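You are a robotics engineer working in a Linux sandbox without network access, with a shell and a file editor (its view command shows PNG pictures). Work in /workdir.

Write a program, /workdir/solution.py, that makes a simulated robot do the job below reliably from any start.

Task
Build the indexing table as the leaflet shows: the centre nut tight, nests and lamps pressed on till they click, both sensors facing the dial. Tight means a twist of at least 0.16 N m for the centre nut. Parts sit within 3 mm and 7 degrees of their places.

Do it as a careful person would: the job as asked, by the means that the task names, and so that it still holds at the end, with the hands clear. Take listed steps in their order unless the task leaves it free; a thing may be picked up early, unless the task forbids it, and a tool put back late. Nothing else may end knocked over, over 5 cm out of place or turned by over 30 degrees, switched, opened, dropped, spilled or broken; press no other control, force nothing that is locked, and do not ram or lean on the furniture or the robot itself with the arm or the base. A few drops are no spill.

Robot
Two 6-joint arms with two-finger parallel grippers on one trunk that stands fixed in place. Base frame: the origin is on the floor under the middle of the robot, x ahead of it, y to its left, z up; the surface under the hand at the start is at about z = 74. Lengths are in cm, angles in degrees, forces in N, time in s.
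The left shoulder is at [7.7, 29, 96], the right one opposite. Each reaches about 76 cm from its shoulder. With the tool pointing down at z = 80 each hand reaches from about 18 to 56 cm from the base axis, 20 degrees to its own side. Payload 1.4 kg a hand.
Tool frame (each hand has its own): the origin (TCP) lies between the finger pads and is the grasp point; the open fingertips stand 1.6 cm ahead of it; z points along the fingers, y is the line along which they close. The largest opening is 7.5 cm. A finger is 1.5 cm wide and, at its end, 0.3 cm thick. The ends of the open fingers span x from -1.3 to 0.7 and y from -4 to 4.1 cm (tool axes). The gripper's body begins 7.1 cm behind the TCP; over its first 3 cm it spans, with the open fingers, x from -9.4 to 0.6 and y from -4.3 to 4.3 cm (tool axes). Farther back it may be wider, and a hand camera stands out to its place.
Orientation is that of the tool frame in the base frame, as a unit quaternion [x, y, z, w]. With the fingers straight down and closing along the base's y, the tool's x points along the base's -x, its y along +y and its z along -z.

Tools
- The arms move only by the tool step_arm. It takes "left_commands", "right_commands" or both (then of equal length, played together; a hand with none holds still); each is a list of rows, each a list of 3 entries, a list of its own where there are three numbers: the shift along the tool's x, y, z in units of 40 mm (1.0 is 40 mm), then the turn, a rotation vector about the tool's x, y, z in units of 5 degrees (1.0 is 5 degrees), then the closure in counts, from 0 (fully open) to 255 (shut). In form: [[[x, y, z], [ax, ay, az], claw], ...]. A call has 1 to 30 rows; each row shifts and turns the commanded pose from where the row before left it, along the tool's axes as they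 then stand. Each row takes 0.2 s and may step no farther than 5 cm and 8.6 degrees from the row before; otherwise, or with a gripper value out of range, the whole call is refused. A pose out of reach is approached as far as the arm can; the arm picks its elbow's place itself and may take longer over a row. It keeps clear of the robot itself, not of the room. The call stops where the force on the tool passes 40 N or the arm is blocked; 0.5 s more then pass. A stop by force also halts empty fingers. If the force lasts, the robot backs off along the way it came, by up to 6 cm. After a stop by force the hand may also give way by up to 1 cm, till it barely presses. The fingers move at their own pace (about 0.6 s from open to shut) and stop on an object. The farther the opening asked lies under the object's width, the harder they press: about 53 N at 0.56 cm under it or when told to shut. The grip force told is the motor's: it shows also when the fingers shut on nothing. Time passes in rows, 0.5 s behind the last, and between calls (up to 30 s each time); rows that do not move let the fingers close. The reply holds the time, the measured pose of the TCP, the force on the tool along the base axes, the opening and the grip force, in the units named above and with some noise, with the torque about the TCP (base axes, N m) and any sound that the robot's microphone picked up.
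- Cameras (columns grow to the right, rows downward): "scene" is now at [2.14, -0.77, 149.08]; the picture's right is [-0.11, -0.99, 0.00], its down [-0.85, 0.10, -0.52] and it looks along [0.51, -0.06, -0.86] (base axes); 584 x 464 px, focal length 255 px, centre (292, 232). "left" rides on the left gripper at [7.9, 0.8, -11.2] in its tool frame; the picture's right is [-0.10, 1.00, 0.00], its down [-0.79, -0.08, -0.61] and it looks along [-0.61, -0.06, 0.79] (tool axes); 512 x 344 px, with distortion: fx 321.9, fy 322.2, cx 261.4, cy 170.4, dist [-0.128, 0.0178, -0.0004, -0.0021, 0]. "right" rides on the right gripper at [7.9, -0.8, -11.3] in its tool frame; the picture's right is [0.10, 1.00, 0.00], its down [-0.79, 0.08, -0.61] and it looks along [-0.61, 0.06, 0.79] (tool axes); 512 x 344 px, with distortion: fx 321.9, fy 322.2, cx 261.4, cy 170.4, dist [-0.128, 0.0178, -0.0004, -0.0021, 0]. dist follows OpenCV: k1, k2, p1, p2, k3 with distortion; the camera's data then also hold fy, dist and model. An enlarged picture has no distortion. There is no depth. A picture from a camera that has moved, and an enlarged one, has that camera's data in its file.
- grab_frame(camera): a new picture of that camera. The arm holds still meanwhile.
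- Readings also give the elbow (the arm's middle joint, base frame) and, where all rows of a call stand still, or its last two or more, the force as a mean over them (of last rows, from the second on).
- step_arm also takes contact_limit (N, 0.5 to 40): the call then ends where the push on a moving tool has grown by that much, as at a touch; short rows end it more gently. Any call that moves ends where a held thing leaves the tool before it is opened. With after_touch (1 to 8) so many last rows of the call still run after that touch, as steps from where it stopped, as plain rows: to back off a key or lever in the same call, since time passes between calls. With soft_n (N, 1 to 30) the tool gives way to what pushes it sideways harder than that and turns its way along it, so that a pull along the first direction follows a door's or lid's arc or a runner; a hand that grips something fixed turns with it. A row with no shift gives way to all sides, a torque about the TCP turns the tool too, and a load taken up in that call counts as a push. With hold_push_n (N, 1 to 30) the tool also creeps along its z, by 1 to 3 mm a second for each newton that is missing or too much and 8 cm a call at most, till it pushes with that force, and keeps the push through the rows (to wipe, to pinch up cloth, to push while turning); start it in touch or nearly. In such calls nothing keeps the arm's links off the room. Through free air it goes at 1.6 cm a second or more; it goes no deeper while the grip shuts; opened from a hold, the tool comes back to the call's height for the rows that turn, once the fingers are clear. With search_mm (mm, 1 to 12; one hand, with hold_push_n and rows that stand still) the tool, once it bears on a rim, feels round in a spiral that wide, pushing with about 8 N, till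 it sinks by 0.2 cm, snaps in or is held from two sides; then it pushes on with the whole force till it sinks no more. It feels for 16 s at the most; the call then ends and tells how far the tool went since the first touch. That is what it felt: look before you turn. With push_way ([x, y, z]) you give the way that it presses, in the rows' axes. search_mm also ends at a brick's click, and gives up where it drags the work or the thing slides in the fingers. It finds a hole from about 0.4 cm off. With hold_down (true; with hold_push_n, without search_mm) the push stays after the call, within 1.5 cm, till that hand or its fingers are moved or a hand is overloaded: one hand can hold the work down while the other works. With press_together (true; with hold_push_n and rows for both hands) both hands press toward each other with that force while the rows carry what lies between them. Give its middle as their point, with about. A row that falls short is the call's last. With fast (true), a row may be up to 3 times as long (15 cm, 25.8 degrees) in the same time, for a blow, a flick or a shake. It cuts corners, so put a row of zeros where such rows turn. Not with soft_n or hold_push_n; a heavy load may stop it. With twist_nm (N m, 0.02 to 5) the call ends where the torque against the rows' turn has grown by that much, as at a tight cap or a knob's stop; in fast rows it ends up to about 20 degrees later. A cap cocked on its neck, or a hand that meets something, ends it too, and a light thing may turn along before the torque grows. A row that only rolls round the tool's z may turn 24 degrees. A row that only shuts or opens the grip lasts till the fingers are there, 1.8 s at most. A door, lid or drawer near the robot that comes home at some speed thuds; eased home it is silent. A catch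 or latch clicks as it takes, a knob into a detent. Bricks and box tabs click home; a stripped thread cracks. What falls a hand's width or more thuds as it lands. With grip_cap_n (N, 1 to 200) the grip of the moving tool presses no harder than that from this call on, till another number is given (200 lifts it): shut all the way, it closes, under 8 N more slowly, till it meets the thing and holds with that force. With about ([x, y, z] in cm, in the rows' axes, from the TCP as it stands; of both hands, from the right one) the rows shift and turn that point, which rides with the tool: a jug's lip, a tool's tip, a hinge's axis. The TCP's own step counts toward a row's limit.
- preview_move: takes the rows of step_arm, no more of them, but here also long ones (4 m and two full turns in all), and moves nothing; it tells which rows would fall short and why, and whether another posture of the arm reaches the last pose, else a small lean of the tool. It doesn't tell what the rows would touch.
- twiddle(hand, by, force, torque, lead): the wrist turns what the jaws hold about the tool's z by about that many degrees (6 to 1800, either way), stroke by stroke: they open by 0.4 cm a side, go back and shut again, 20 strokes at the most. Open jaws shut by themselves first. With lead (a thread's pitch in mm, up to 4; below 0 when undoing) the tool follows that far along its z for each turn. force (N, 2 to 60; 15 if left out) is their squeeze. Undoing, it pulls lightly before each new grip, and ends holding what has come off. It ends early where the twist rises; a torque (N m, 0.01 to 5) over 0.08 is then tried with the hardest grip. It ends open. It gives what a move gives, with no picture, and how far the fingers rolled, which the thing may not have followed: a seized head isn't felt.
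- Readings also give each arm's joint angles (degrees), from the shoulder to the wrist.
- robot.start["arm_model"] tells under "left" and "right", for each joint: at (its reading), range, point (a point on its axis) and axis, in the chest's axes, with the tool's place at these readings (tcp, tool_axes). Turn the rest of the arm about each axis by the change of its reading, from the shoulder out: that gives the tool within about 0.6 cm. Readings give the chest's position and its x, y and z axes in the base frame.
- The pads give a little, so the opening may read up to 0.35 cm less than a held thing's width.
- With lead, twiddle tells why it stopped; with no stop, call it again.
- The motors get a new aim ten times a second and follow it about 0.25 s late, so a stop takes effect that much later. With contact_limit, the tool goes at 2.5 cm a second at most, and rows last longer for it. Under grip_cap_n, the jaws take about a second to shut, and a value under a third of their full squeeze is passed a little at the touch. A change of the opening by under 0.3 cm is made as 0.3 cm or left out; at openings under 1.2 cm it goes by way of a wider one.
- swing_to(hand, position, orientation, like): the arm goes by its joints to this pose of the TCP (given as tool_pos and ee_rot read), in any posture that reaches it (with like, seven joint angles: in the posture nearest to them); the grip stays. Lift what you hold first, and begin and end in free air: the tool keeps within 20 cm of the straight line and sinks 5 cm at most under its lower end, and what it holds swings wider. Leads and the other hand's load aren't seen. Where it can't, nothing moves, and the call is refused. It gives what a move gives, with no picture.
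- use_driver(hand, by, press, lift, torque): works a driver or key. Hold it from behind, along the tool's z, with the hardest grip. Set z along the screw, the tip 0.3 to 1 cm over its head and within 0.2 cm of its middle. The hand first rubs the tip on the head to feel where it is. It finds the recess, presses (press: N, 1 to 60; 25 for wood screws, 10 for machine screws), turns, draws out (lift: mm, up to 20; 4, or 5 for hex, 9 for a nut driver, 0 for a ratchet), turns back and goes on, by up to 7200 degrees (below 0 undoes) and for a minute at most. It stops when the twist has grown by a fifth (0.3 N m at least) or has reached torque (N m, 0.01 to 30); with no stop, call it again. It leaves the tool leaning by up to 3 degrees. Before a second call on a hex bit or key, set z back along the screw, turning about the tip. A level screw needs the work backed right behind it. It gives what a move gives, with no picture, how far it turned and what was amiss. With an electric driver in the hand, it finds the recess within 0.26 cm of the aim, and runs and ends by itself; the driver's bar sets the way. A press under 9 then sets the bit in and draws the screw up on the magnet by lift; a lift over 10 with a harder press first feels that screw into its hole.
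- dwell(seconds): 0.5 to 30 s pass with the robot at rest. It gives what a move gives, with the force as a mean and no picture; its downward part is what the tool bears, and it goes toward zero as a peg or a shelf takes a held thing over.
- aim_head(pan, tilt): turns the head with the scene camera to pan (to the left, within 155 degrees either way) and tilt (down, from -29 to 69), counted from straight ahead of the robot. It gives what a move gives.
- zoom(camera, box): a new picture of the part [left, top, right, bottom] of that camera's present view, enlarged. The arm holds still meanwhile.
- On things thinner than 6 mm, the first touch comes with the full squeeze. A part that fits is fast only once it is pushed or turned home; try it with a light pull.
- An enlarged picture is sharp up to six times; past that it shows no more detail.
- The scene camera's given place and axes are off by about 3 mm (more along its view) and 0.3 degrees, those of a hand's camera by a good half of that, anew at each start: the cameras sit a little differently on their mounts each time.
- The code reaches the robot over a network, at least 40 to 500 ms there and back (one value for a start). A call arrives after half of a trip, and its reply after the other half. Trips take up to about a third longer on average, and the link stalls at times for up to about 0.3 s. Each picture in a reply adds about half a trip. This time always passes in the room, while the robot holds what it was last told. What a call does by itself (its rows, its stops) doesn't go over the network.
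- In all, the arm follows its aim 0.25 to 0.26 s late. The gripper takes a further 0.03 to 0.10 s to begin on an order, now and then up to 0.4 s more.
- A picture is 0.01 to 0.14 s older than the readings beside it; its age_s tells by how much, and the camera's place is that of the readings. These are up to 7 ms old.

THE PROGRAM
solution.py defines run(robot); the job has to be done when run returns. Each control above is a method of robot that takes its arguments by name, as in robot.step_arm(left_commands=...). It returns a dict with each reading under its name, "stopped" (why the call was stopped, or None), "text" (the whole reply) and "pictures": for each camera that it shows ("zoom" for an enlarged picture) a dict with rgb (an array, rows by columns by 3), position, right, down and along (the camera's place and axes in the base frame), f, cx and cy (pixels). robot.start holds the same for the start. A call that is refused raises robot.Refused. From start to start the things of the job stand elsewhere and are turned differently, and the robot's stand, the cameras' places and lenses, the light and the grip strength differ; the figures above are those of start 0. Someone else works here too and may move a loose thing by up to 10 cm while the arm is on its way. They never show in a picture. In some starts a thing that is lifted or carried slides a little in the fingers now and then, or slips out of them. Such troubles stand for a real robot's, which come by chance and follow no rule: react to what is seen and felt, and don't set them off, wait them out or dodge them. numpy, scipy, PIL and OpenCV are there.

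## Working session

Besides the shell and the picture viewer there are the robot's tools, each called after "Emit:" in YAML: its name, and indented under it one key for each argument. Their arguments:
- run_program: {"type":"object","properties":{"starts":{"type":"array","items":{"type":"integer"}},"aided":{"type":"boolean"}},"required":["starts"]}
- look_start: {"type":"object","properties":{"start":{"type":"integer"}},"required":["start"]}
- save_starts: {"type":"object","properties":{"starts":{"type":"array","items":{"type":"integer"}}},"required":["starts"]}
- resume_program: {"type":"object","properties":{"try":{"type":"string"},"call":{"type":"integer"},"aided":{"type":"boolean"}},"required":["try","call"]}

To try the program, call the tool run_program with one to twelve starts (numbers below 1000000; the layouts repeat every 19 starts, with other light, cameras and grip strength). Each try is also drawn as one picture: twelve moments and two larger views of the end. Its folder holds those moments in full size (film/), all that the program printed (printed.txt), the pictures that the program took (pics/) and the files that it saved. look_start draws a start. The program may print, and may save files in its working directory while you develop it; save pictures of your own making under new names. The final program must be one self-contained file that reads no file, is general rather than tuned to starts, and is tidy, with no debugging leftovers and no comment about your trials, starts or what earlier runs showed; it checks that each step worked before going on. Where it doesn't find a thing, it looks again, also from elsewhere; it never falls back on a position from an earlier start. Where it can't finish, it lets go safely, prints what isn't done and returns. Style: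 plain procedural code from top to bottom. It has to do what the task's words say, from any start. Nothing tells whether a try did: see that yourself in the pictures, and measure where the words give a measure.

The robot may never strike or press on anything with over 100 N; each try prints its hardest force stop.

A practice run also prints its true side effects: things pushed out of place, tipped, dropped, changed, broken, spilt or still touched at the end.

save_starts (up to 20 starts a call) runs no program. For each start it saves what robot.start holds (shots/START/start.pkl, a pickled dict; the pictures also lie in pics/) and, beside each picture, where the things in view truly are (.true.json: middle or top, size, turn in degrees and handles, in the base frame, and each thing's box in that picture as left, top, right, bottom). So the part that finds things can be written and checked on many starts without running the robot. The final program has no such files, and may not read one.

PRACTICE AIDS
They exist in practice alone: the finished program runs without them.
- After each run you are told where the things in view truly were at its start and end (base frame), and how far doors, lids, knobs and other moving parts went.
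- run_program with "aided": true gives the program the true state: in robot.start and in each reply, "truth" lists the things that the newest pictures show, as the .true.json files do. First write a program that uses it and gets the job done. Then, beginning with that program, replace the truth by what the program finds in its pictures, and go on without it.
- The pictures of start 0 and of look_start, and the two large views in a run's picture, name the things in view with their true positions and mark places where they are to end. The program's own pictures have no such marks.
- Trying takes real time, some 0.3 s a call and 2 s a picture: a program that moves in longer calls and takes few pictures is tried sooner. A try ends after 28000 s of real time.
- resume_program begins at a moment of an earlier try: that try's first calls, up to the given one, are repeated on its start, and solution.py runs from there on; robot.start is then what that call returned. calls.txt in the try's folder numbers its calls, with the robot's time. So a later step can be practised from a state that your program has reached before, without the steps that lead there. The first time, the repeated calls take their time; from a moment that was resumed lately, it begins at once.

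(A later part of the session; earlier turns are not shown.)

```bash
cd /workdir && df -h . | tail -1 && cat x16.py && tail -30 solution.py && wc -l src/*.py
```

```text
/dev/vda        252G   28G   54G  34% /

_rng=[None]; _count=[None]
_play=play
def play(job,arm,aims,**options):
    if _count[0] is None or arm.load is None or options: return _play(job,arm,aims,**options)
    aims=np.array(aims)
    if len(aims)<=_count[0]:
        _count[0]-=len(aims); return _play(job,arm,aims)
    k=_count[0]; _count[0]=None
    part=arm.load
    if k: _play(job,arm,aims[:k])
    log('DROP',part.kind,held_pose(arm)[:3,3])
    arm.asked_gap=min(7.5,arm.gap+1.0)
    if _rng[0].random()<0.5:
        T=nudged(tool_pose(arm),np.r_[0,0,0,0,_rng[0].choice([-12,12]),0]) ; g=arm.asked_gap; arm.asked_gap=0
        _play(job,arm,leading(arm,[T])); arm.asked_gap=g
    _play(job,arm,aims[k:k+3])
    arm.load=None; stay(job,arm); arm.asked_gap=0
    raise RuntimeError('it slipped out of the fingers (injected)')
_pick_up=pick_up
def pick_up(job,arm,part,grip):
    _count[0]=None
    _pick_up(job,arm,part,grip)
    if arm.load is not None and _rng[0].random()<0.2 and norm(apply(inv(job.base),held_pose(arm)[:3,3])[:2])>8: _count[0]=int(_rng[0].integers(3,24))
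_check_hold=check_hold
def check_hold(job,arm):
    _count[0]=None; _check_hold(job,arm)
def run(robot):
    _rng[0]=np.random.default_rng(int(abs(robot.start['left_tool_pos'][0]*1e4+robot.start['right_tool_pos'][1]*100)))
    robot=_Robot(robot); VERBOSE[0]=False; KEEP[0]=True
    go(new_job(robot))
_rng=[None]; _count=[None]
_play=play
def play(job,arm,aims,**options):
    if _count[0] is None or arm.load is None or options: return _play(job,arm,aims,**options)
    aims=np.array(aims)
    if len(aims)<=_count[0]:
        _count[0]-=len(aims); return _play(job,arm,aims)
    k=_count[0]; _count[0]=None
    part=arm.load
    if k: _play(job,arm,aims[:k])
    log('DROP',part.kind,held_pose(arm)[:3,3])
    arm.asked_gap=min(7.5,arm.gap+1.0)
    if _rng[0].random()<0.5:
        T=nudged(tool_pose(arm),np.r_[0,0,0,0,_rng[0].choice([-12,12]),0]) ; g=arm.asked_gap; arm.asked_gap=0
        _play(job,arm,leading(arm,[T])); arm.asked_gap=g
    _play(job,arm,aims[k:k+3])
    arm.load=None; stay(job,arm); arm.asked_gap=0
    raise RuntimeError('it slipped out of the fingers (injected)')
_pick_up=pick_up
def pick_up(job,arm,part,grip):
    _count[0]=None
    _pick_up(job,arm,part,grip)
    if arm.load is not None and _rng[0].random()<0.2 and norm(apply(inv(job.base),held_pose(arm)[:3,3])[:2])>8: _count[0]=int(_rng[0].integers(3,24))
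_check_hold=check_hold
def check_hold(job,arm):
    _count[0]=None; _check_hold(job,arm)
def run(robot):
    _rng[0]=np.random.default_rng(int(abs(robot.start['left_tool_pos'][0]*1e4+robot.start['right_tool_pos'][1]*100)))
    robot=_Robot(robot); VERBOSE[0]=False; KEEP[0]=True
    go(new_job(robot))
   90 src/1_geometry.py
  173 src/2_shapes.py
  283 src/3_vision.py
  217 src/4_survey.py
  334 src/5_arms.py
  251 src/6_plan.py
   60 src/7_steps.py
  489 src/8_moves.py
  118 src/9_job.py
 2015 total
```

Emit:
run_program:
  starts: [120,121,122,123,124,125,126,127,128,129]

```text
start 120: the program ran to its end; ended at 1447 s after 731 calls; force stops 0; side effects: none; picture: runs/039_start120/film.png
truly, at the start (base frame, cm): short bush middle [33.1, -18.0, 74.6], turned 91.0 degrees; tall bush middle [33.9, 6.9, 74.9], turned -50.0 degrees; drive crank middle [38.6, -57.1, 75.4], turned 58.0 degrees; star wheel middle [38.2, 16.6, 75.8], turned -76.0 degrees; dial plate middle [53.8, 20.1, 75.1], turned -173.0 degrees; red workpiece middle [49.0, -43.9, 75.2], turned -79.0 degrees; yellow workpiece middle [38.9, -39.6, 75.2], turned -14.0 degrees; blue workpiece middle [32.1, -43.5, 75.2], turned 18.0 degrees; sensor post middle [38.7, 29.5, 77.6], turned -54.0 degrees; light sensor middle [43.0, 44.3, 75.4], turned 8.0 degrees; sensor post middle [54.3, 38.9, 77.6], turned -3.0 degrees; light sensor middle [62.1, 6.1, 75.4], turned -103.0 degrees; centre nut middle [31.6, -0.1, 74.8], turned -174.0 degrees; dial nest middle [31.5, -33.8, 74.9], turned -133.0 degrees; dial nest middle [40.8, -30.3, 74.9], turned 66.0 degrees; dial nest middle [55.4, -58.8, 74.9], turned 143.0 degrees
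truly, at the end (base frame, cm): tall bush middle [46.0, -8.0, 77.5], turned 116.0 degrees; drive crank middle [46.0, -16.0, 79.2], turned -90.0 degrees; star wheel middle [46.0, -8.0, 80.2], turned -90.0 degrees; dial plate middle [46.0, -8.0, 82.1], turned 90.0 degrees; red workpiece middle [50.0, -44.4, 75.2], turned -80.0 degrees; yellow workpiece middle [38.9, -39.6, 75.2], turned -14.0 degrees; green workpiece middle [69.3, -45.4, 75.2], turned 101.0 degrees; blue workpiece middle [32.1, -43.5, 75.2], turned 18.0 degrees; sensor post middle [38.7, 29.5, 77.6], turned -54.0 degrees; light sensor middle [43.0, 44.3, 75.4], turned 8.0 degrees; sensor post middle [54.3, 38.9, 77.6], turned -3.0 degrees; light sensor middle [62.1, 6.1, 75.4], turned -103.0 degrees; dial nest middle [31.5, -33.8, 74.9], turned -133.0 degrees; dial nest middle [40.8, -30.3, 74.9], turned 66.0 degrees; dial nest middle [55.4, -58.8, 74.9], turned 143.0 degrees; dial nest middle [63.1, -18.7, 74.9], turned -78.0 degrees
crank: it slipped out of the fingers (injected)
crank: it slipped out of the fingers (injected)
crank: it slipped out of the fingers (injected)
dial: it slipped out of the fingers (injected)
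centre nut: the jaws don't get round it
centre nut: no hand gets at it
centre nut: no hand gets at it
centre nut: it isn't where it was
centre nut: the jaws missed it
centre nut: the jaws missed it
centre nut: it isn't where it was

start 121: the program ran to its end; ended at 1539 s after 1026 calls; force stops 0; side effects: none; picture: runs/039_start121/film.png
truly, at the start (base frame, cm): short bush middle [62.8, -21.2, 74.6], turned -5.0 degrees; tall bush middle [48.5, 46.2, 74.9], turned 120.0 degrees; drive crank middle [34.7, -27.3, 75.4], turned -38.0 degrees; star wheel middle [60.8, 18.5, 75.8], turned -140.0 degrees; dial plate middle [64.8, 36.7, 75.1], turned -30.0 degrees; red workpiece middle [55.5, -45.6, 75.2], turned -148.0 degrees; yellow workpiece middle [32.0, -41.0, 75.2], turned 109.0 degrees; green workpiece middle [38.3, -46.6, 75.2], turned 141.0 degrees; blue workpiece middle [60.2, -35.9, 75.2], turned -28.0 degrees; sensor post middle [36.9, 30.2, 77.6], turned 13.0 degrees; light sensor middle [34.3, 41.1, 75.4], turned 116.0 degrees; sensor post middle [45.6, 17.2, 77.6], turned 44.0 degrees; light sensor middle [48.3, 32.2, 75.4], turned 170.0 degrees; centre nut middle [39.2, 49.4, 74.8], turned 14.0 degrees; dial nest middle [54.7, -20.3, 74.9], turned 168.0 degrees; dial nest middle [47.6, -48.0, 74.9], turned -164.0 degrees
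truly, at the end (base frame, cm): short bush middle [46.0, -5.0, 77.2], turned 9.0 degrees; tall bush middle [46.0, 2.0, 77.5], turned 109.0 degrees; drive crank middle [46.0, -6.0, 79.2], turned -90.0 degrees; star wheel middle [46.0, 2.0, 80.2], turned -180.0 degrees; dial plate middle [46.0, 2.0, 82.1], turned -90.0 degrees; red workpiece middle [40.6, 2.0, 83.9], turned -88.0 degrees; yellow workpiece middle [46.0, -3.4, 83.9], turned 30.0 degrees; green workpiece middle [51.3, 2.0, 83.9], turned 96.0 degrees; blue workpiece middle [46.0, 7.3, 83.9], turned -15.0 degrees; sensor post middle [46.0, 11.6, 80.2], turned 90.0 degrees; light sensor middle [34.3, 41.1, 75.4], turned 116.0 degrees; sensor post middle [55.6, 2.0, 80.2], turned 90.0 degrees; light sensor middle [58.5, 20.9, 75.5], turned 77.0 degrees; centre nut middle [46.0, 2.0, 84.1], turned -26.0 degrees; dial nest middle [46.0, 7.4, 82.6], turned 163.0 degrees; dial nest middle [40.6, 2.0, 82.6], turned -34.0 degrees
tall bush: it slipped out of the fingers (injected)
nest for blue: it slipped out of the fingers (injected)
far sensor: it slipped out of the fingers (injected)
far sensor: no hand gets at it
far sensor: no hand gets at it
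far sensor: no hand gets at it
far sensor: no hand gets at it
far sensor: no hand gets at it
far sensor: no hand gets at it

start 122: the program ran to its end; ended at 2452 s after 1506 calls; force stops 0; side effects: none; picture: runs/039_start122/film.png
truly, at the start (base frame, cm): short bush middle [31.3, 1.0, 74.6], turned -121.0 degrees; tall bush middle [31.9, -7.8, 74.9], turned -52.0 degrees; drive crank middle [35.3, -41.1, 75.4], turned -112.0 degrees; star wheel middle [35.7, 26.9, 75.8], turned 13.0 degrees; dial plate middle [53.5, 29.0, 75.1], turned -82.0 degrees; red workpiece middle [54.6, -28.1, 75.2], turned -84.0 degrees; yellow workpiece middle [39.7, -26.0, 75.2], turned -140.0 degrees; green workpiece middle [32.1, -21.4, 75.2], turned 100.0 degrees; blue workpiece middle [65.9, -47.1, 75.2], turned 86.0 degrees; sensor post middle [37.0, 44.2, 77.6], turned 77.0 degrees; light sensor middle [35.4, 36.5, 75.4], turned 98.0 degrees; sensor post middle [42.4, 40.9, 77.6], turned 138.0 degrees; light sensor middle [41.7, 50.2, 75.4], turned -78.0 degrees; centre nut middle [77.0, 24.4, 74.8], turned -59.0 degrees; dial nest middle [54.8, -22.3, 74.9], turned 78.0 degrees; dial nest middle [43.9, -19.3, 74.9], turned -40.0 degrees
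truly, at the end (base frame, cm): short bush middle [46.0, -5.0, 77.2], turned 169.0 degrees; tall bush middle [46.0, 2.0, 77.5], turned 28.0 degrees; drive crank middle [46.0, -6.0, 79.2], turned -90.0 degrees; star wheel middle [46.0, 2.0, 80.2], turned -1.0 degrees; dial plate middle [46.0, 2.0, 82.1], turned -2.0 degrees; red workpiece middle [40.6, 2.1, 83.9], turned -133.0 degrees; yellow workpiece middle [45.8, -3.5, 83.9], turned 145.0 degrees; green workpiece middle [51.3, 1.8, 83.9], turned 98.0 degrees; blue workpiece middle [46.2, 7.4, 83.9], turned 174.0 degrees; sensor post middle [46.0, 11.6, 80.2], turned 180.0 degrees; light sensor middle [46.0, 11.1, 84.2], turned 0.0 degrees; sensor post middle [55.6, 2.0, 80.2], turned -180.0 degrees; light sensor middle [55.2, 2.0, 84.2], turned -89.0 degrees; centre nut middle [46.0, 2.0, 84.1], turned -28.0 degrees; dial nest middle [46.2, 7.4, 82.6], turned 110.0 degrees; dial nest middle [45.8, -3.4, 82.6], turned -163.0 degrees
star wheel: it slipped out of the fingers (injected)
nest for blue: it slipped out of the fingers (injected)
nest for blue: it slipped out of the fingers (injected)
nest for yellow: it slipped out of the fingers (injected)
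nest for yellow: it slipped out of the fingers (injected)
nest for yellow: it slipped out of the fingers (injected)
nest for yellow: it slipped out of the fingers (injected)
nest for red: it slipped out of the fingers (injected)
nest for red: it slipped out of the fingers (injected)

start 123: the program ran to its end; ended at 1668 s after 1122 calls; force stops 0; side effects: none; picture: runs/039_start123/film.png
truly, at the start (base frame, cm): short bush middle [50.0, -51.8, 74.6], turned 142.0 degrees; tall bush middle [31.1, 2.3, 74.9], turned 6.0 degrees; drive crank middle [30.7, -21.2, 75.4], turned -136.0 degrees; star wheel middle [31.9, 14.2, 75.8], turned 83.0 degrees; dial plate middle [54.0, 22.6, 75.1], turned -160.0 degrees; red workpiece middle [32.3, -39.8, 75.2], turned -116.0 degrees; yellow workpiece middle [41.1, -49.2, 75.2], turned -32.0 degrees; green workpiece middle [33.9, -10.1, 75.2], turned -136.0 degrees; blue workpiece middle [39.3, -35.8, 75.2], turned 45.0 degrees; sensor post middle [43.1, 43.3, 77.6], turned 78.0 degrees; light sensor middle [62.3, 44.7, 75.4], turned -113.0 degrees; sensor post middle [40.6, 20.1, 77.6], turned 122.0 degrees; light sensor middle [67.7, 0.4, 75.4], turned -106.0 degrees; centre nut middle [61.5, 4.5, 74.8], turned -110.0 degrees; dial nest middle [67.1, -37.1, 74.9], turned -125.0 degrees; dial nest middle [32.9, -32.4, 74.9], turned 26.0 degrees
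truly, at the end (base frame, cm): drive crank middle [46.0, -11.0, 79.2], turned -90.0 degrees; star wheel middle [46.0, -3.0, 80.2], turned -91.0 degrees; dial plate middle [46.0, -3.0, 82.1], turned 178.0 degrees; red workpiece middle [40.5, -2.8, 83.9], turned 78.0 degrees; yellow workpiece middle [45.7, -8.4, 83.9], turned -18.0 degrees; green workpiece middle [51.3, -3.2, 83.9], turned -146.0 degrees; blue workpiece middle [46.2, 2.4, 83.9], turned -107.0 degrees; sensor post middle [43.1, 43.3, 77.6], turned 78.0 degrees; light sensor middle [62.3, 44.7, 75.4], turned -113.0 degrees; sensor post middle [69.9, -1.0, 75.4], turned -99.0 degrees; light sensor middle [71.7, 5.3, 75.4], turned -148.0 degrees; centre nut middle [46.0, -3.0, 84.1], turned -81.0 degrees; dial nest middle [40.6, -2.8, 82.6], turned -154.0 degrees; dial nest middle [46.2, 2.4, 82.6], turned 40.0 degrees; dial nest middle [45.7, -8.4, 82.6], turned 138.0 degrees; dial nest middle [51.4, -3.2, 82.6], turned 179.0 degrees
star wheel: it slipped out of the fingers (injected)
dial: it isn't where it was
nest for blue: it slipped out of the fingers (injected)
nest for green: it slipped out of the fingers (injected)
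far post: it slipped out of the fingers (injected)
far post: no hand gets at it
far post: no hand gets at it
far post: no hand gets at it
far post: no hand gets at it
far post: no hand gets at it
far post: no hand gets at it

start 124: the program ran to its end; ended at 2022 s after 1336 calls; force stops 0; side effects: none; picture: runs/039_start124/film.png
truly, at the start (base frame, cm): short bush middle [41.4, -20.5, 74.6], turned -68.0 degrees; tall bush middle [40.8, 17.9, 74.9], turned 43.0 degrees; drive crank middle [37.8, -48.2, 75.4], turned 167.0 degrees; star wheel middle [37.9, 34.0, 75.8], turned -140.0 degrees; dial plate middle [56.4, 23.9, 75.1], turned -171.0 degrees; red workpiece middle [66.5, -41.7, 75.2], turned -50.0 degrees; yellow workpiece middle [53.7, -47.6, 75.2], turned 110.0 degrees; green workpiece middle [33.7, -16.6, 75.2], turned 168.0 degrees; blue workpiece middle [44.0, -32.7, 75.2], turned 51.0 degrees; sensor post middle [68.0, 46.6, 77.6], turned -84.0 degrees; light sensor middle [51.9, 45.3, 75.4], turned -81.0 degrees; sensor post middle [69.0, 41.8, 77.6], turned 170.0 degrees; light sensor middle [58.1, 35.8, 75.4], turned 107.0 degrees; centre nut middle [34.9, 18.4, 74.8], turned -43.0 degrees; dial nest middle [68.5, -34.6, 74.9], turned -165.0 degrees; dial nest middle [55.5, -19.8, 74.9], turned 35.0 degrees
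truly, at the end (base frame, cm): tall bush middle [46.0, 2.0, 77.5], turned -131.0 degrees; drive crank middle [46.0, -6.0, 79.2], turned -90.0 degrees; star wheel middle [46.0, 2.0, 80.2], turned 179.0 degrees; dial plate middle [46.0, 2.0, 82.1], turned 179.0 degrees; red workpiece middle [40.7, 2.1, 83.9], turned -75.0 degrees; yellow workpiece middle [45.9, -3.4, 83.9], turned -41.0 degrees; green workpiece middle [51.4, 1.9, 83.9], turned 108.0 degrees; blue workpiece middle [46.2, 7.4, 83.9], turned 44.0 degrees; sensor post middle [55.6, 2.0, 80.2], turned -89.0 degrees; light sensor middle [55.2, 1.9, 84.2], turned -87.0 degrees; sensor post middle [46.0, 11.6, 80.2], turned -180.0 degrees; light sensor middle [46.0, 11.2, 84.2], turned 0.0 degrees; centre nut middle [46.0, 2.0, 84.1], turned -82.0 degrees; dial nest middle [40.6, 2.1, 82.6], turned 157.0 degrees; dial nest middle [51.4, 1.9, 82.6], turned -31.0 degrees; dial nest middle [45.9, -3.4, 82.6], turned 29.0 degrees
tall bush: it slipped out of the fingers (injected)
star wheel: it slipped out of the fingers (injected)
dial: it slipped out of the fingers (injected)
nest for blue: it slipped out of the fingers (injected)
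blue workpiece: it slipped out of the fingers (injected)
left post: the jaws don't get round it

start 125: the program ran to its end; ended at 2399 s after 1208 calls; force stops 0; side effects: none; picture: runs/039_start125/film.png
truly, at the start (base frame, cm): short bush middle [43.5, -19.5, 74.6], turned 153.0 degrees; tall bush middle [62.8, -1.2, 74.9], turned 15.0 degrees; drive crank middle [34.4, -31.2, 75.4], turned 15.0 degrees; star wheel middle [38.5, 21.8, 75.8], turned 89.0 degrees; dial plate middle [54.7, 27.7, 75.1], turned -39.0 degrees; red workpiece middle [46.7, -45.8, 75.2], turned -170.0 degrees; yellow workpiece middle [39.8, -40.5, 75.2], turned 173.0 degrees; green workpiece middle [56.7, -45.9, 75.2], turned 173.0 degrees; blue workpiece middle [61.2, -26.8, 75.2], turned 124.0 degrees; sensor post middle [30.4, 14.6, 77.6], turned 162.0 degrees; light sensor middle [64.0, 47.4, 75.4], turned 156.0 degrees; sensor post middle [32.9, 48.2, 77.6], turned 53.0 degrees; light sensor middle [50.7, 47.1, 75.4], turned -135.0 degrees; centre nut middle [37.2, 34.0, 74.8], turned -82.0 degrees; dial nest middle [61.2, -34.0, 74.9], turned 117.0 degrees; dial nest middle [31.3, -8.6, 74.9], turned -134.0 degrees
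truly, at the end (base frame, cm): short bush middle [46.0, -5.0, 77.2], turned 89.0 degrees; tall bush middle [46.0, 2.0, 77.5], turned 15.0 degrees; drive crank middle [46.0, -6.0, 79.2], turned -90.0 degrees; star wheel middle [46.0, 2.0, 80.2], turned 89.0 degrees; dial plate middle [46.0, 2.0, 82.1], turned -1.0 degrees; red workpiece middle [40.6, 2.0, 83.9], turned 120.0 degrees; yellow workpiece middle [45.9, -3.4, 83.9], turned 123.0 degrees; green workpiece middle [51.4, 1.9, 83.9], turned 179.0 degrees; blue workpiece middle [46.1, 7.4, 83.9], turned 127.0 degrees; sensor post middle [6.2, 19.1, 6.0], turned -26.0 degrees; light sensor middle [64.0, 47.4, 75.4], turned 156.0 degrees; sensor post middle [55.6, 2.0, 80.2], turned -92.0 degrees; light sensor middle [50.7, 47.1, 75.4], turned -135.0 degrees; centre nut middle [46.0, 2.0, 84.1], turned -93.0 degrees; dial nest middle [51.4, 1.9, 82.6], turned -180.0 degrees; dial nest middle [46.1, 7.4, 82.6], turned 48.0 degrees
short bush: it isn't where it was
crank: it slipped out of the fingers (injected)
nest for blue: it slipped out of the fingers (injected)
far post: it slipped out of the fingers (injected)
far post: it slipped out of the fingers (injected)
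left post: it slipped out of the fingers (injected)
left post: no hand gets at it
left post: it isn't where it was
left post: no hand gets at it
left post: no hand gets at it
left post: it isn't where it was
left post: it isn't where it was

start 126: the program ran to its end; ended at 1779 s after 1136 calls; force stops 0; side effects: none; picture: runs/039_start126/film.png
truly, at the start (base frame, cm): tall bush middle [48.5, 40.7, 74.9], turned 51.0 degrees; drive crank middle [51.5, -48.7, 75.4], turned 150.0 degrees; star wheel middle [69.4, 44.6, 75.8], turned -176.0 degrees; dial plate middle [54.0, 23.5, 75.1], turned -158.0 degrees; red workpiece middle [30.6, -26.8, 75.2], turned 171.0 degrees; yellow workpiece middle [31.0, -13.9, 75.2], turned -132.0 degrees; green workpiece middle [69.9, -25.3, 75.2], turned -64.0 degrees; blue workpiece middle [67.7, -37.0, 75.2], turned 21.0 degrees; sensor post middle [37.7, 24.8, 77.6], turned -41.0 degrees; light sensor middle [70.6, 30.4, 75.4], turned 138.0 degrees; sensor post middle [42.7, 38.9, 77.6], turned 84.0 degrees; light sensor middle [47.8, 48.8, 75.4], turned -20.0 degrees; centre nut middle [33.2, 12.5, 74.8], turned 32.0 degrees; dial nest middle [44.7, -23.8, 74.9], turned 64.0 degrees; dial nest middle [33.2, -45.6, 74.9], turned 116.0 degrees; dial nest middle [63.7, -0.2, 74.9], turned 114.0 degrees
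truly, at the end (base frame, cm): tall bush middle [46.0, 2.0, 77.5], turned -172.0 degrees; drive crank middle [46.0, -6.0, 79.2], turned -91.0 degrees; star wheel middle [46.0, 2.0, 80.2], turned 180.0 degrees; dial plate middle [46.0, 2.0, 82.1], turned 179.0 degrees; red workpiece middle [40.6, 2.0, 83.9], turned 56.0 degrees; yellow workpiece middle [46.0, -3.5, 83.9], turned 138.0 degrees; green workpiece middle [51.4, 1.9, 83.9], turned -64.0 degrees; blue workpiece middle [46.1, 7.3, 83.9], turned 86.0 degrees; sensor post middle [55.6, 2.0, 80.2], turned -89.0 degrees; light sensor middle [46.0, 11.1, 84.2], turned 0.0 degrees; sensor post middle [46.0, 11.6, 80.2], turned -180.0 degrees; light sensor middle [55.2, 2.0, 84.2], turned -89.0 degrees; centre nut middle [46.0, 2.0, 84.1], turned 81.0 degrees; dial nest middle [51.4, 1.9, 82.6], turned 54.0 degrees; dial nest middle [46.1, 7.4, 82.6], turned -150.0 degrees; dial nest middle [40.6, 2.0, 82.6], turned -13.0 degrees
tall bush: it isn't where it was
nest for red: it slipped out of the fingers (injected)
blue workpiece: it slipped out of the fingers (injected)

start 127: the program ran to its end; ended at 1378 s after 840 calls; force stops 0; side effects: none; picture: runs/039_start127/film.png
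truly, at the start (base frame, cm): short bush middle [59.7, -23.4, 74.6], turned 17.0 degrees; tall bush middle [39.3, 49.5, 74.9], turned -65.0 degrees; drive crank middle [73.4, -18.3, 75.4], turned -36.0 degrees; star wheel middle [40.6, 57.9, 75.8], turned 165.0 degrees; dial plate middle [55.9, 37.3, 75.1], turned 139.0 degrees; red workpiece middle [40.4, -8.6, 75.2], turned -50.0 degrees; yellow workpiece middle [70.6, -35.8, 75.2], turned 157.0 degrees; green workpiece middle [64.3, 13.8, 75.2], turned -130.0 degrees; blue workpiece middle [32.7, -19.9, 75.2], turned 144.0 degrees; sensor post middle [57.1, 58.7, 77.6], turned -92.0 degrees; light sensor middle [51.2, 53.8, 75.4], turned -16.0 degrees; sensor post middle [34.3, 32.6, 77.6], turned -158.0 degrees; light sensor middle [34.7, 40.4, 75.4], turned 109.0 degrees; centre nut middle [33.4, 10.3, 74.8], turned 126.0 degrees; dial nest middle [47.7, -16.4, 74.9], turned -160.0 degrees; dial nest middle [45.6, -31.1, 74.9], turned -63.0 degrees
truly, at the end (base frame, cm): short bush middle [46.0, 5.0, 77.2], turned 97.0 degrees; tall bush middle [46.0, 12.0, 77.5], turned 62.0 degrees; drive crank middle [46.0, 4.0, 79.2], turned -91.0 degrees; star wheel middle [46.0, 12.0, 80.2], turned -180.0 degrees; dial plate middle [46.0, 12.0, 82.1], turned -180.0 degrees; red workpiece middle [40.4, -8.6, 75.2], turned -50.0 degrees; yellow workpiece middle [70.6, -35.8, 75.2], turned 157.0 degrees; green workpiece middle [64.3, 13.8, 75.2], turned -130.0 degrees; blue workpiece middle [32.7, -19.9, 75.2], turned 144.0 degrees; sensor post middle [57.1, 58.7, 77.6], turned -92.0 degrees; light sensor middle [51.2, 53.8, 75.4], turned -16.0 degrees; sensor post middle [34.3, 32.6, 77.6], turned -158.0 degrees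; light sensor middle [34.7, 40.4, 75.4], turned 109.0 degrees; centre nut middle [46.0, 12.0, 84.1], turned -64.0 degrees; dial nest middle [67.3, 11.1, 74.9], turned 91.0 degrees; dial nest middle [51.4, 12.0, 82.6], turned -143.0 degrees
tall bush: it slipped out of the fingers (injected)
crank: it slipped out of the fingers (injected)
dial: it slipped out of the fingers (injected)
nest for green: it slipped out of the fingers (injected)
nest for red: no hand gets at it
nest for red: no hand gets at it
nest for red: no hand gets at it
nest for red: no hand gets at it
nest for red: no hand gets at it
nest for red: no hand gets at it
nest for red: no hand gets at it

start 128: the program ran to its end; ended at 618 s after 326 calls; force stops 0; side effects: index crank on the floor; picture: runs/039_start128/film.png
truly, at the start (base frame, cm): short bush middle [58.5, -23.2, 74.6], turned -75.0 degrees; tall bush middle [30.3, -2.2, 74.9], turned -41.0 degrees; drive crank middle [47.3, -25.4, 75.4], turned -6.0 degrees; star wheel middle [36.0, 36.0, 75.8], turned -74.0 degrees; dial plate middle [51.4, 34.5, 75.1], turned 0.0 degrees; red workpiece middle [70.8, -17.1, 75.2], turned -170.0 degrees; yellow workpiece middle [46.9, -12.8, 75.2], turned 138.0 degrees; green workpiece middle [65.6, 3.2, 75.2], turned -15.0 degrees; blue workpiece middle [51.4, -38.7, 75.2], turned -6.0 degrees; sensor post middle [41.6, 55.0, 77.6], turned 84.0 degrees; light sensor middle [36.0, 55.8, 75.4], turned -52.0 degrees; sensor post middle [31.0, 48.1, 77.6], turned 19.0 degrees; light sensor middle [66.3, 53.5, 75.4], turned 82.0 degrees; centre nut middle [62.1, 27.7, 74.8], turned -96.0 degrees; dial nest middle [58.6, -16.5, 74.9], turned 161.0 degrees; dial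 nest middle [62.3, 12.0, 74.9], turned 175.0 degrees
truly, at the end (base frame, cm): short bush middle [46.0, 5.0, 77.2], turned -70.0 degrees; tall bush middle [46.0, 12.0, 77.5], turned -7.0 degrees; star wheel middle [36.0, 36.0, 75.8], turned -74.0 degrees; dial plate middle [51.4, 34.5, 75.1], turned 0.0 degrees; red workpiece middle [70.8, -17.1, 75.2], turned -170.0 degrees; yellow workpiece middle [46.9, -12.7, 75.2], turned 138.0 degrees; green workpiece middle [65.6, 3.2, 75.2], turned -15.0 degrees; blue workpiece middle [51.4, -38.7, 75.2], turned -6.0 degrees; sensor post middle [41.6, 55.0, 77.6], turned 84.0 degrees; light sensor middle [36.0, 55.8, 75.4], turned -52.0 degrees; sensor post middle [31.0, 48.1, 77.6], turned 19.0 degrees; light sensor middle [66.3, 53.5, 75.4], turned 82.0 degrees; centre nut middle [62.1, 27.7, 74.8], turned -96.0 degrees; dial nest middle [58.6, -16.5, 74.9], turned 161.0 degrees; dial nest middle [62.3, 12.0, 74.9], turned 175.0 degrees; dial nest middle [31.0, 5.8, 74.9], turned 92.0 degrees
short bush: it doesn't sit right
crank: it slipped out of the fingers (injected)
crank: it slipped out of the fingers (injected)
crank: no hand gets at it
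crank: no hand gets at it
crank: no hand gets at it
crank: no hand gets at it
crank: no hand gets at it

start 129: the program ran to its end; ended at 2290 s after 1303 calls; force stops 0; side effects: none; picture: runs/039_start129/film.png
truly, at the start (base frame, cm): short bush middle [33.1, -18.6, 74.6], turned -138.0 degrees; tall bush middle [41.2, 43.3, 74.9], turned -98.0 degrees; drive crank middle [35.9, -28.4, 75.4], turned 28.0 degrees; star wheel middle [33.9, 27.1, 75.8], turned -155.0 degrees; dial plate middle [56.6, 25.1, 75.1], turned 175.0 degrees; red workpiece middle [55.2, -26.3, 75.2], turned 167.0 degrees; yellow workpiece middle [54.5, -34.8, 75.2], turned -81.0 degrees; green workpiece middle [48.9, -28.7, 75.2], turned 92.0 degrees; blue workpiece middle [38.1, -41.7, 75.2], turned 173.0 degrees; sensor post middle [35.1, 17.5, 77.6], turned 136.0 degrees; light sensor middle [44.8, 21.2, 75.4], turned 47.0 degrees; sensor post middle [43.3, 32.9, 77.6], turned -38.0 degrees; light sensor middle [53.1, 52.6, 75.4], turned -174.0 degrees; centre nut middle [33.0, 9.9, 74.8], turned -164.0 degrees; dial nest middle [61.9, -12.4, 74.9], turned -168.0 degrees; dial nest middle [32.8, -1.2, 74.9], turned -147.0 degrees
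truly, at the end (base frame, cm): short bush middle [46.0, -5.0, 77.2], turned 87.0 degrees; tall bush middle [46.0, 2.0, 77.5], turned 151.0 degrees; drive crank middle [46.0, -6.0, 79.2], turned -90.0 degrees; star wheel middle [46.0, 2.0, 80.2], turned 179.0 degrees; dial plate middle [46.0, 1.9, 82.1], turned 88.0 degrees; red workpiece middle [40.6, 2.2, 83.9], turned 90.0 degrees; yellow workpiece middle [45.7, -3.4, 83.9], turned -135.0 degrees; green workpiece middle [49.8, 1.1, 83.2], turned 30.0 degrees; blue workpiece middle [46.2, 7.3, 83.9], turned 123.0 degrees; sensor post middle [55.6, 2.0, 80.2], turned 90.0 degrees; light sensor middle [44.8, 21.2, 75.4], turned 47.0 degrees; sensor post middle [46.0, 11.6, 80.2], turned -179.0 degrees; light sensor middle [54.2, 42.6, 75.3], turned -75.0 degrees; centre nut middle [46.0, 2.0, 84.1], turned -174.0 degrees; dial nest middle [46.2, 7.3, 82.6], turned 60.0 degrees; dial nest middle [45.8, -3.4, 82.6], turned -57.0 degrees
crank: it isn't where it was
dial: it slipped out of the fingers (injected)
nest for red: it slipped out of the fingers (injected)
nest for red: it isn't where it was
nest for red: the jaws missed it
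far sensor: it slipped out of the fingers (injected)
green workpiece: no hand gets at it
green workpiece: no hand gets at it
green workpiece: the jaws missed it
green workpiece: it is not in sight
green workpiece: it isn't where it was
green workpiece: the jaws missed it
green workpiece: no hand gets at it
```

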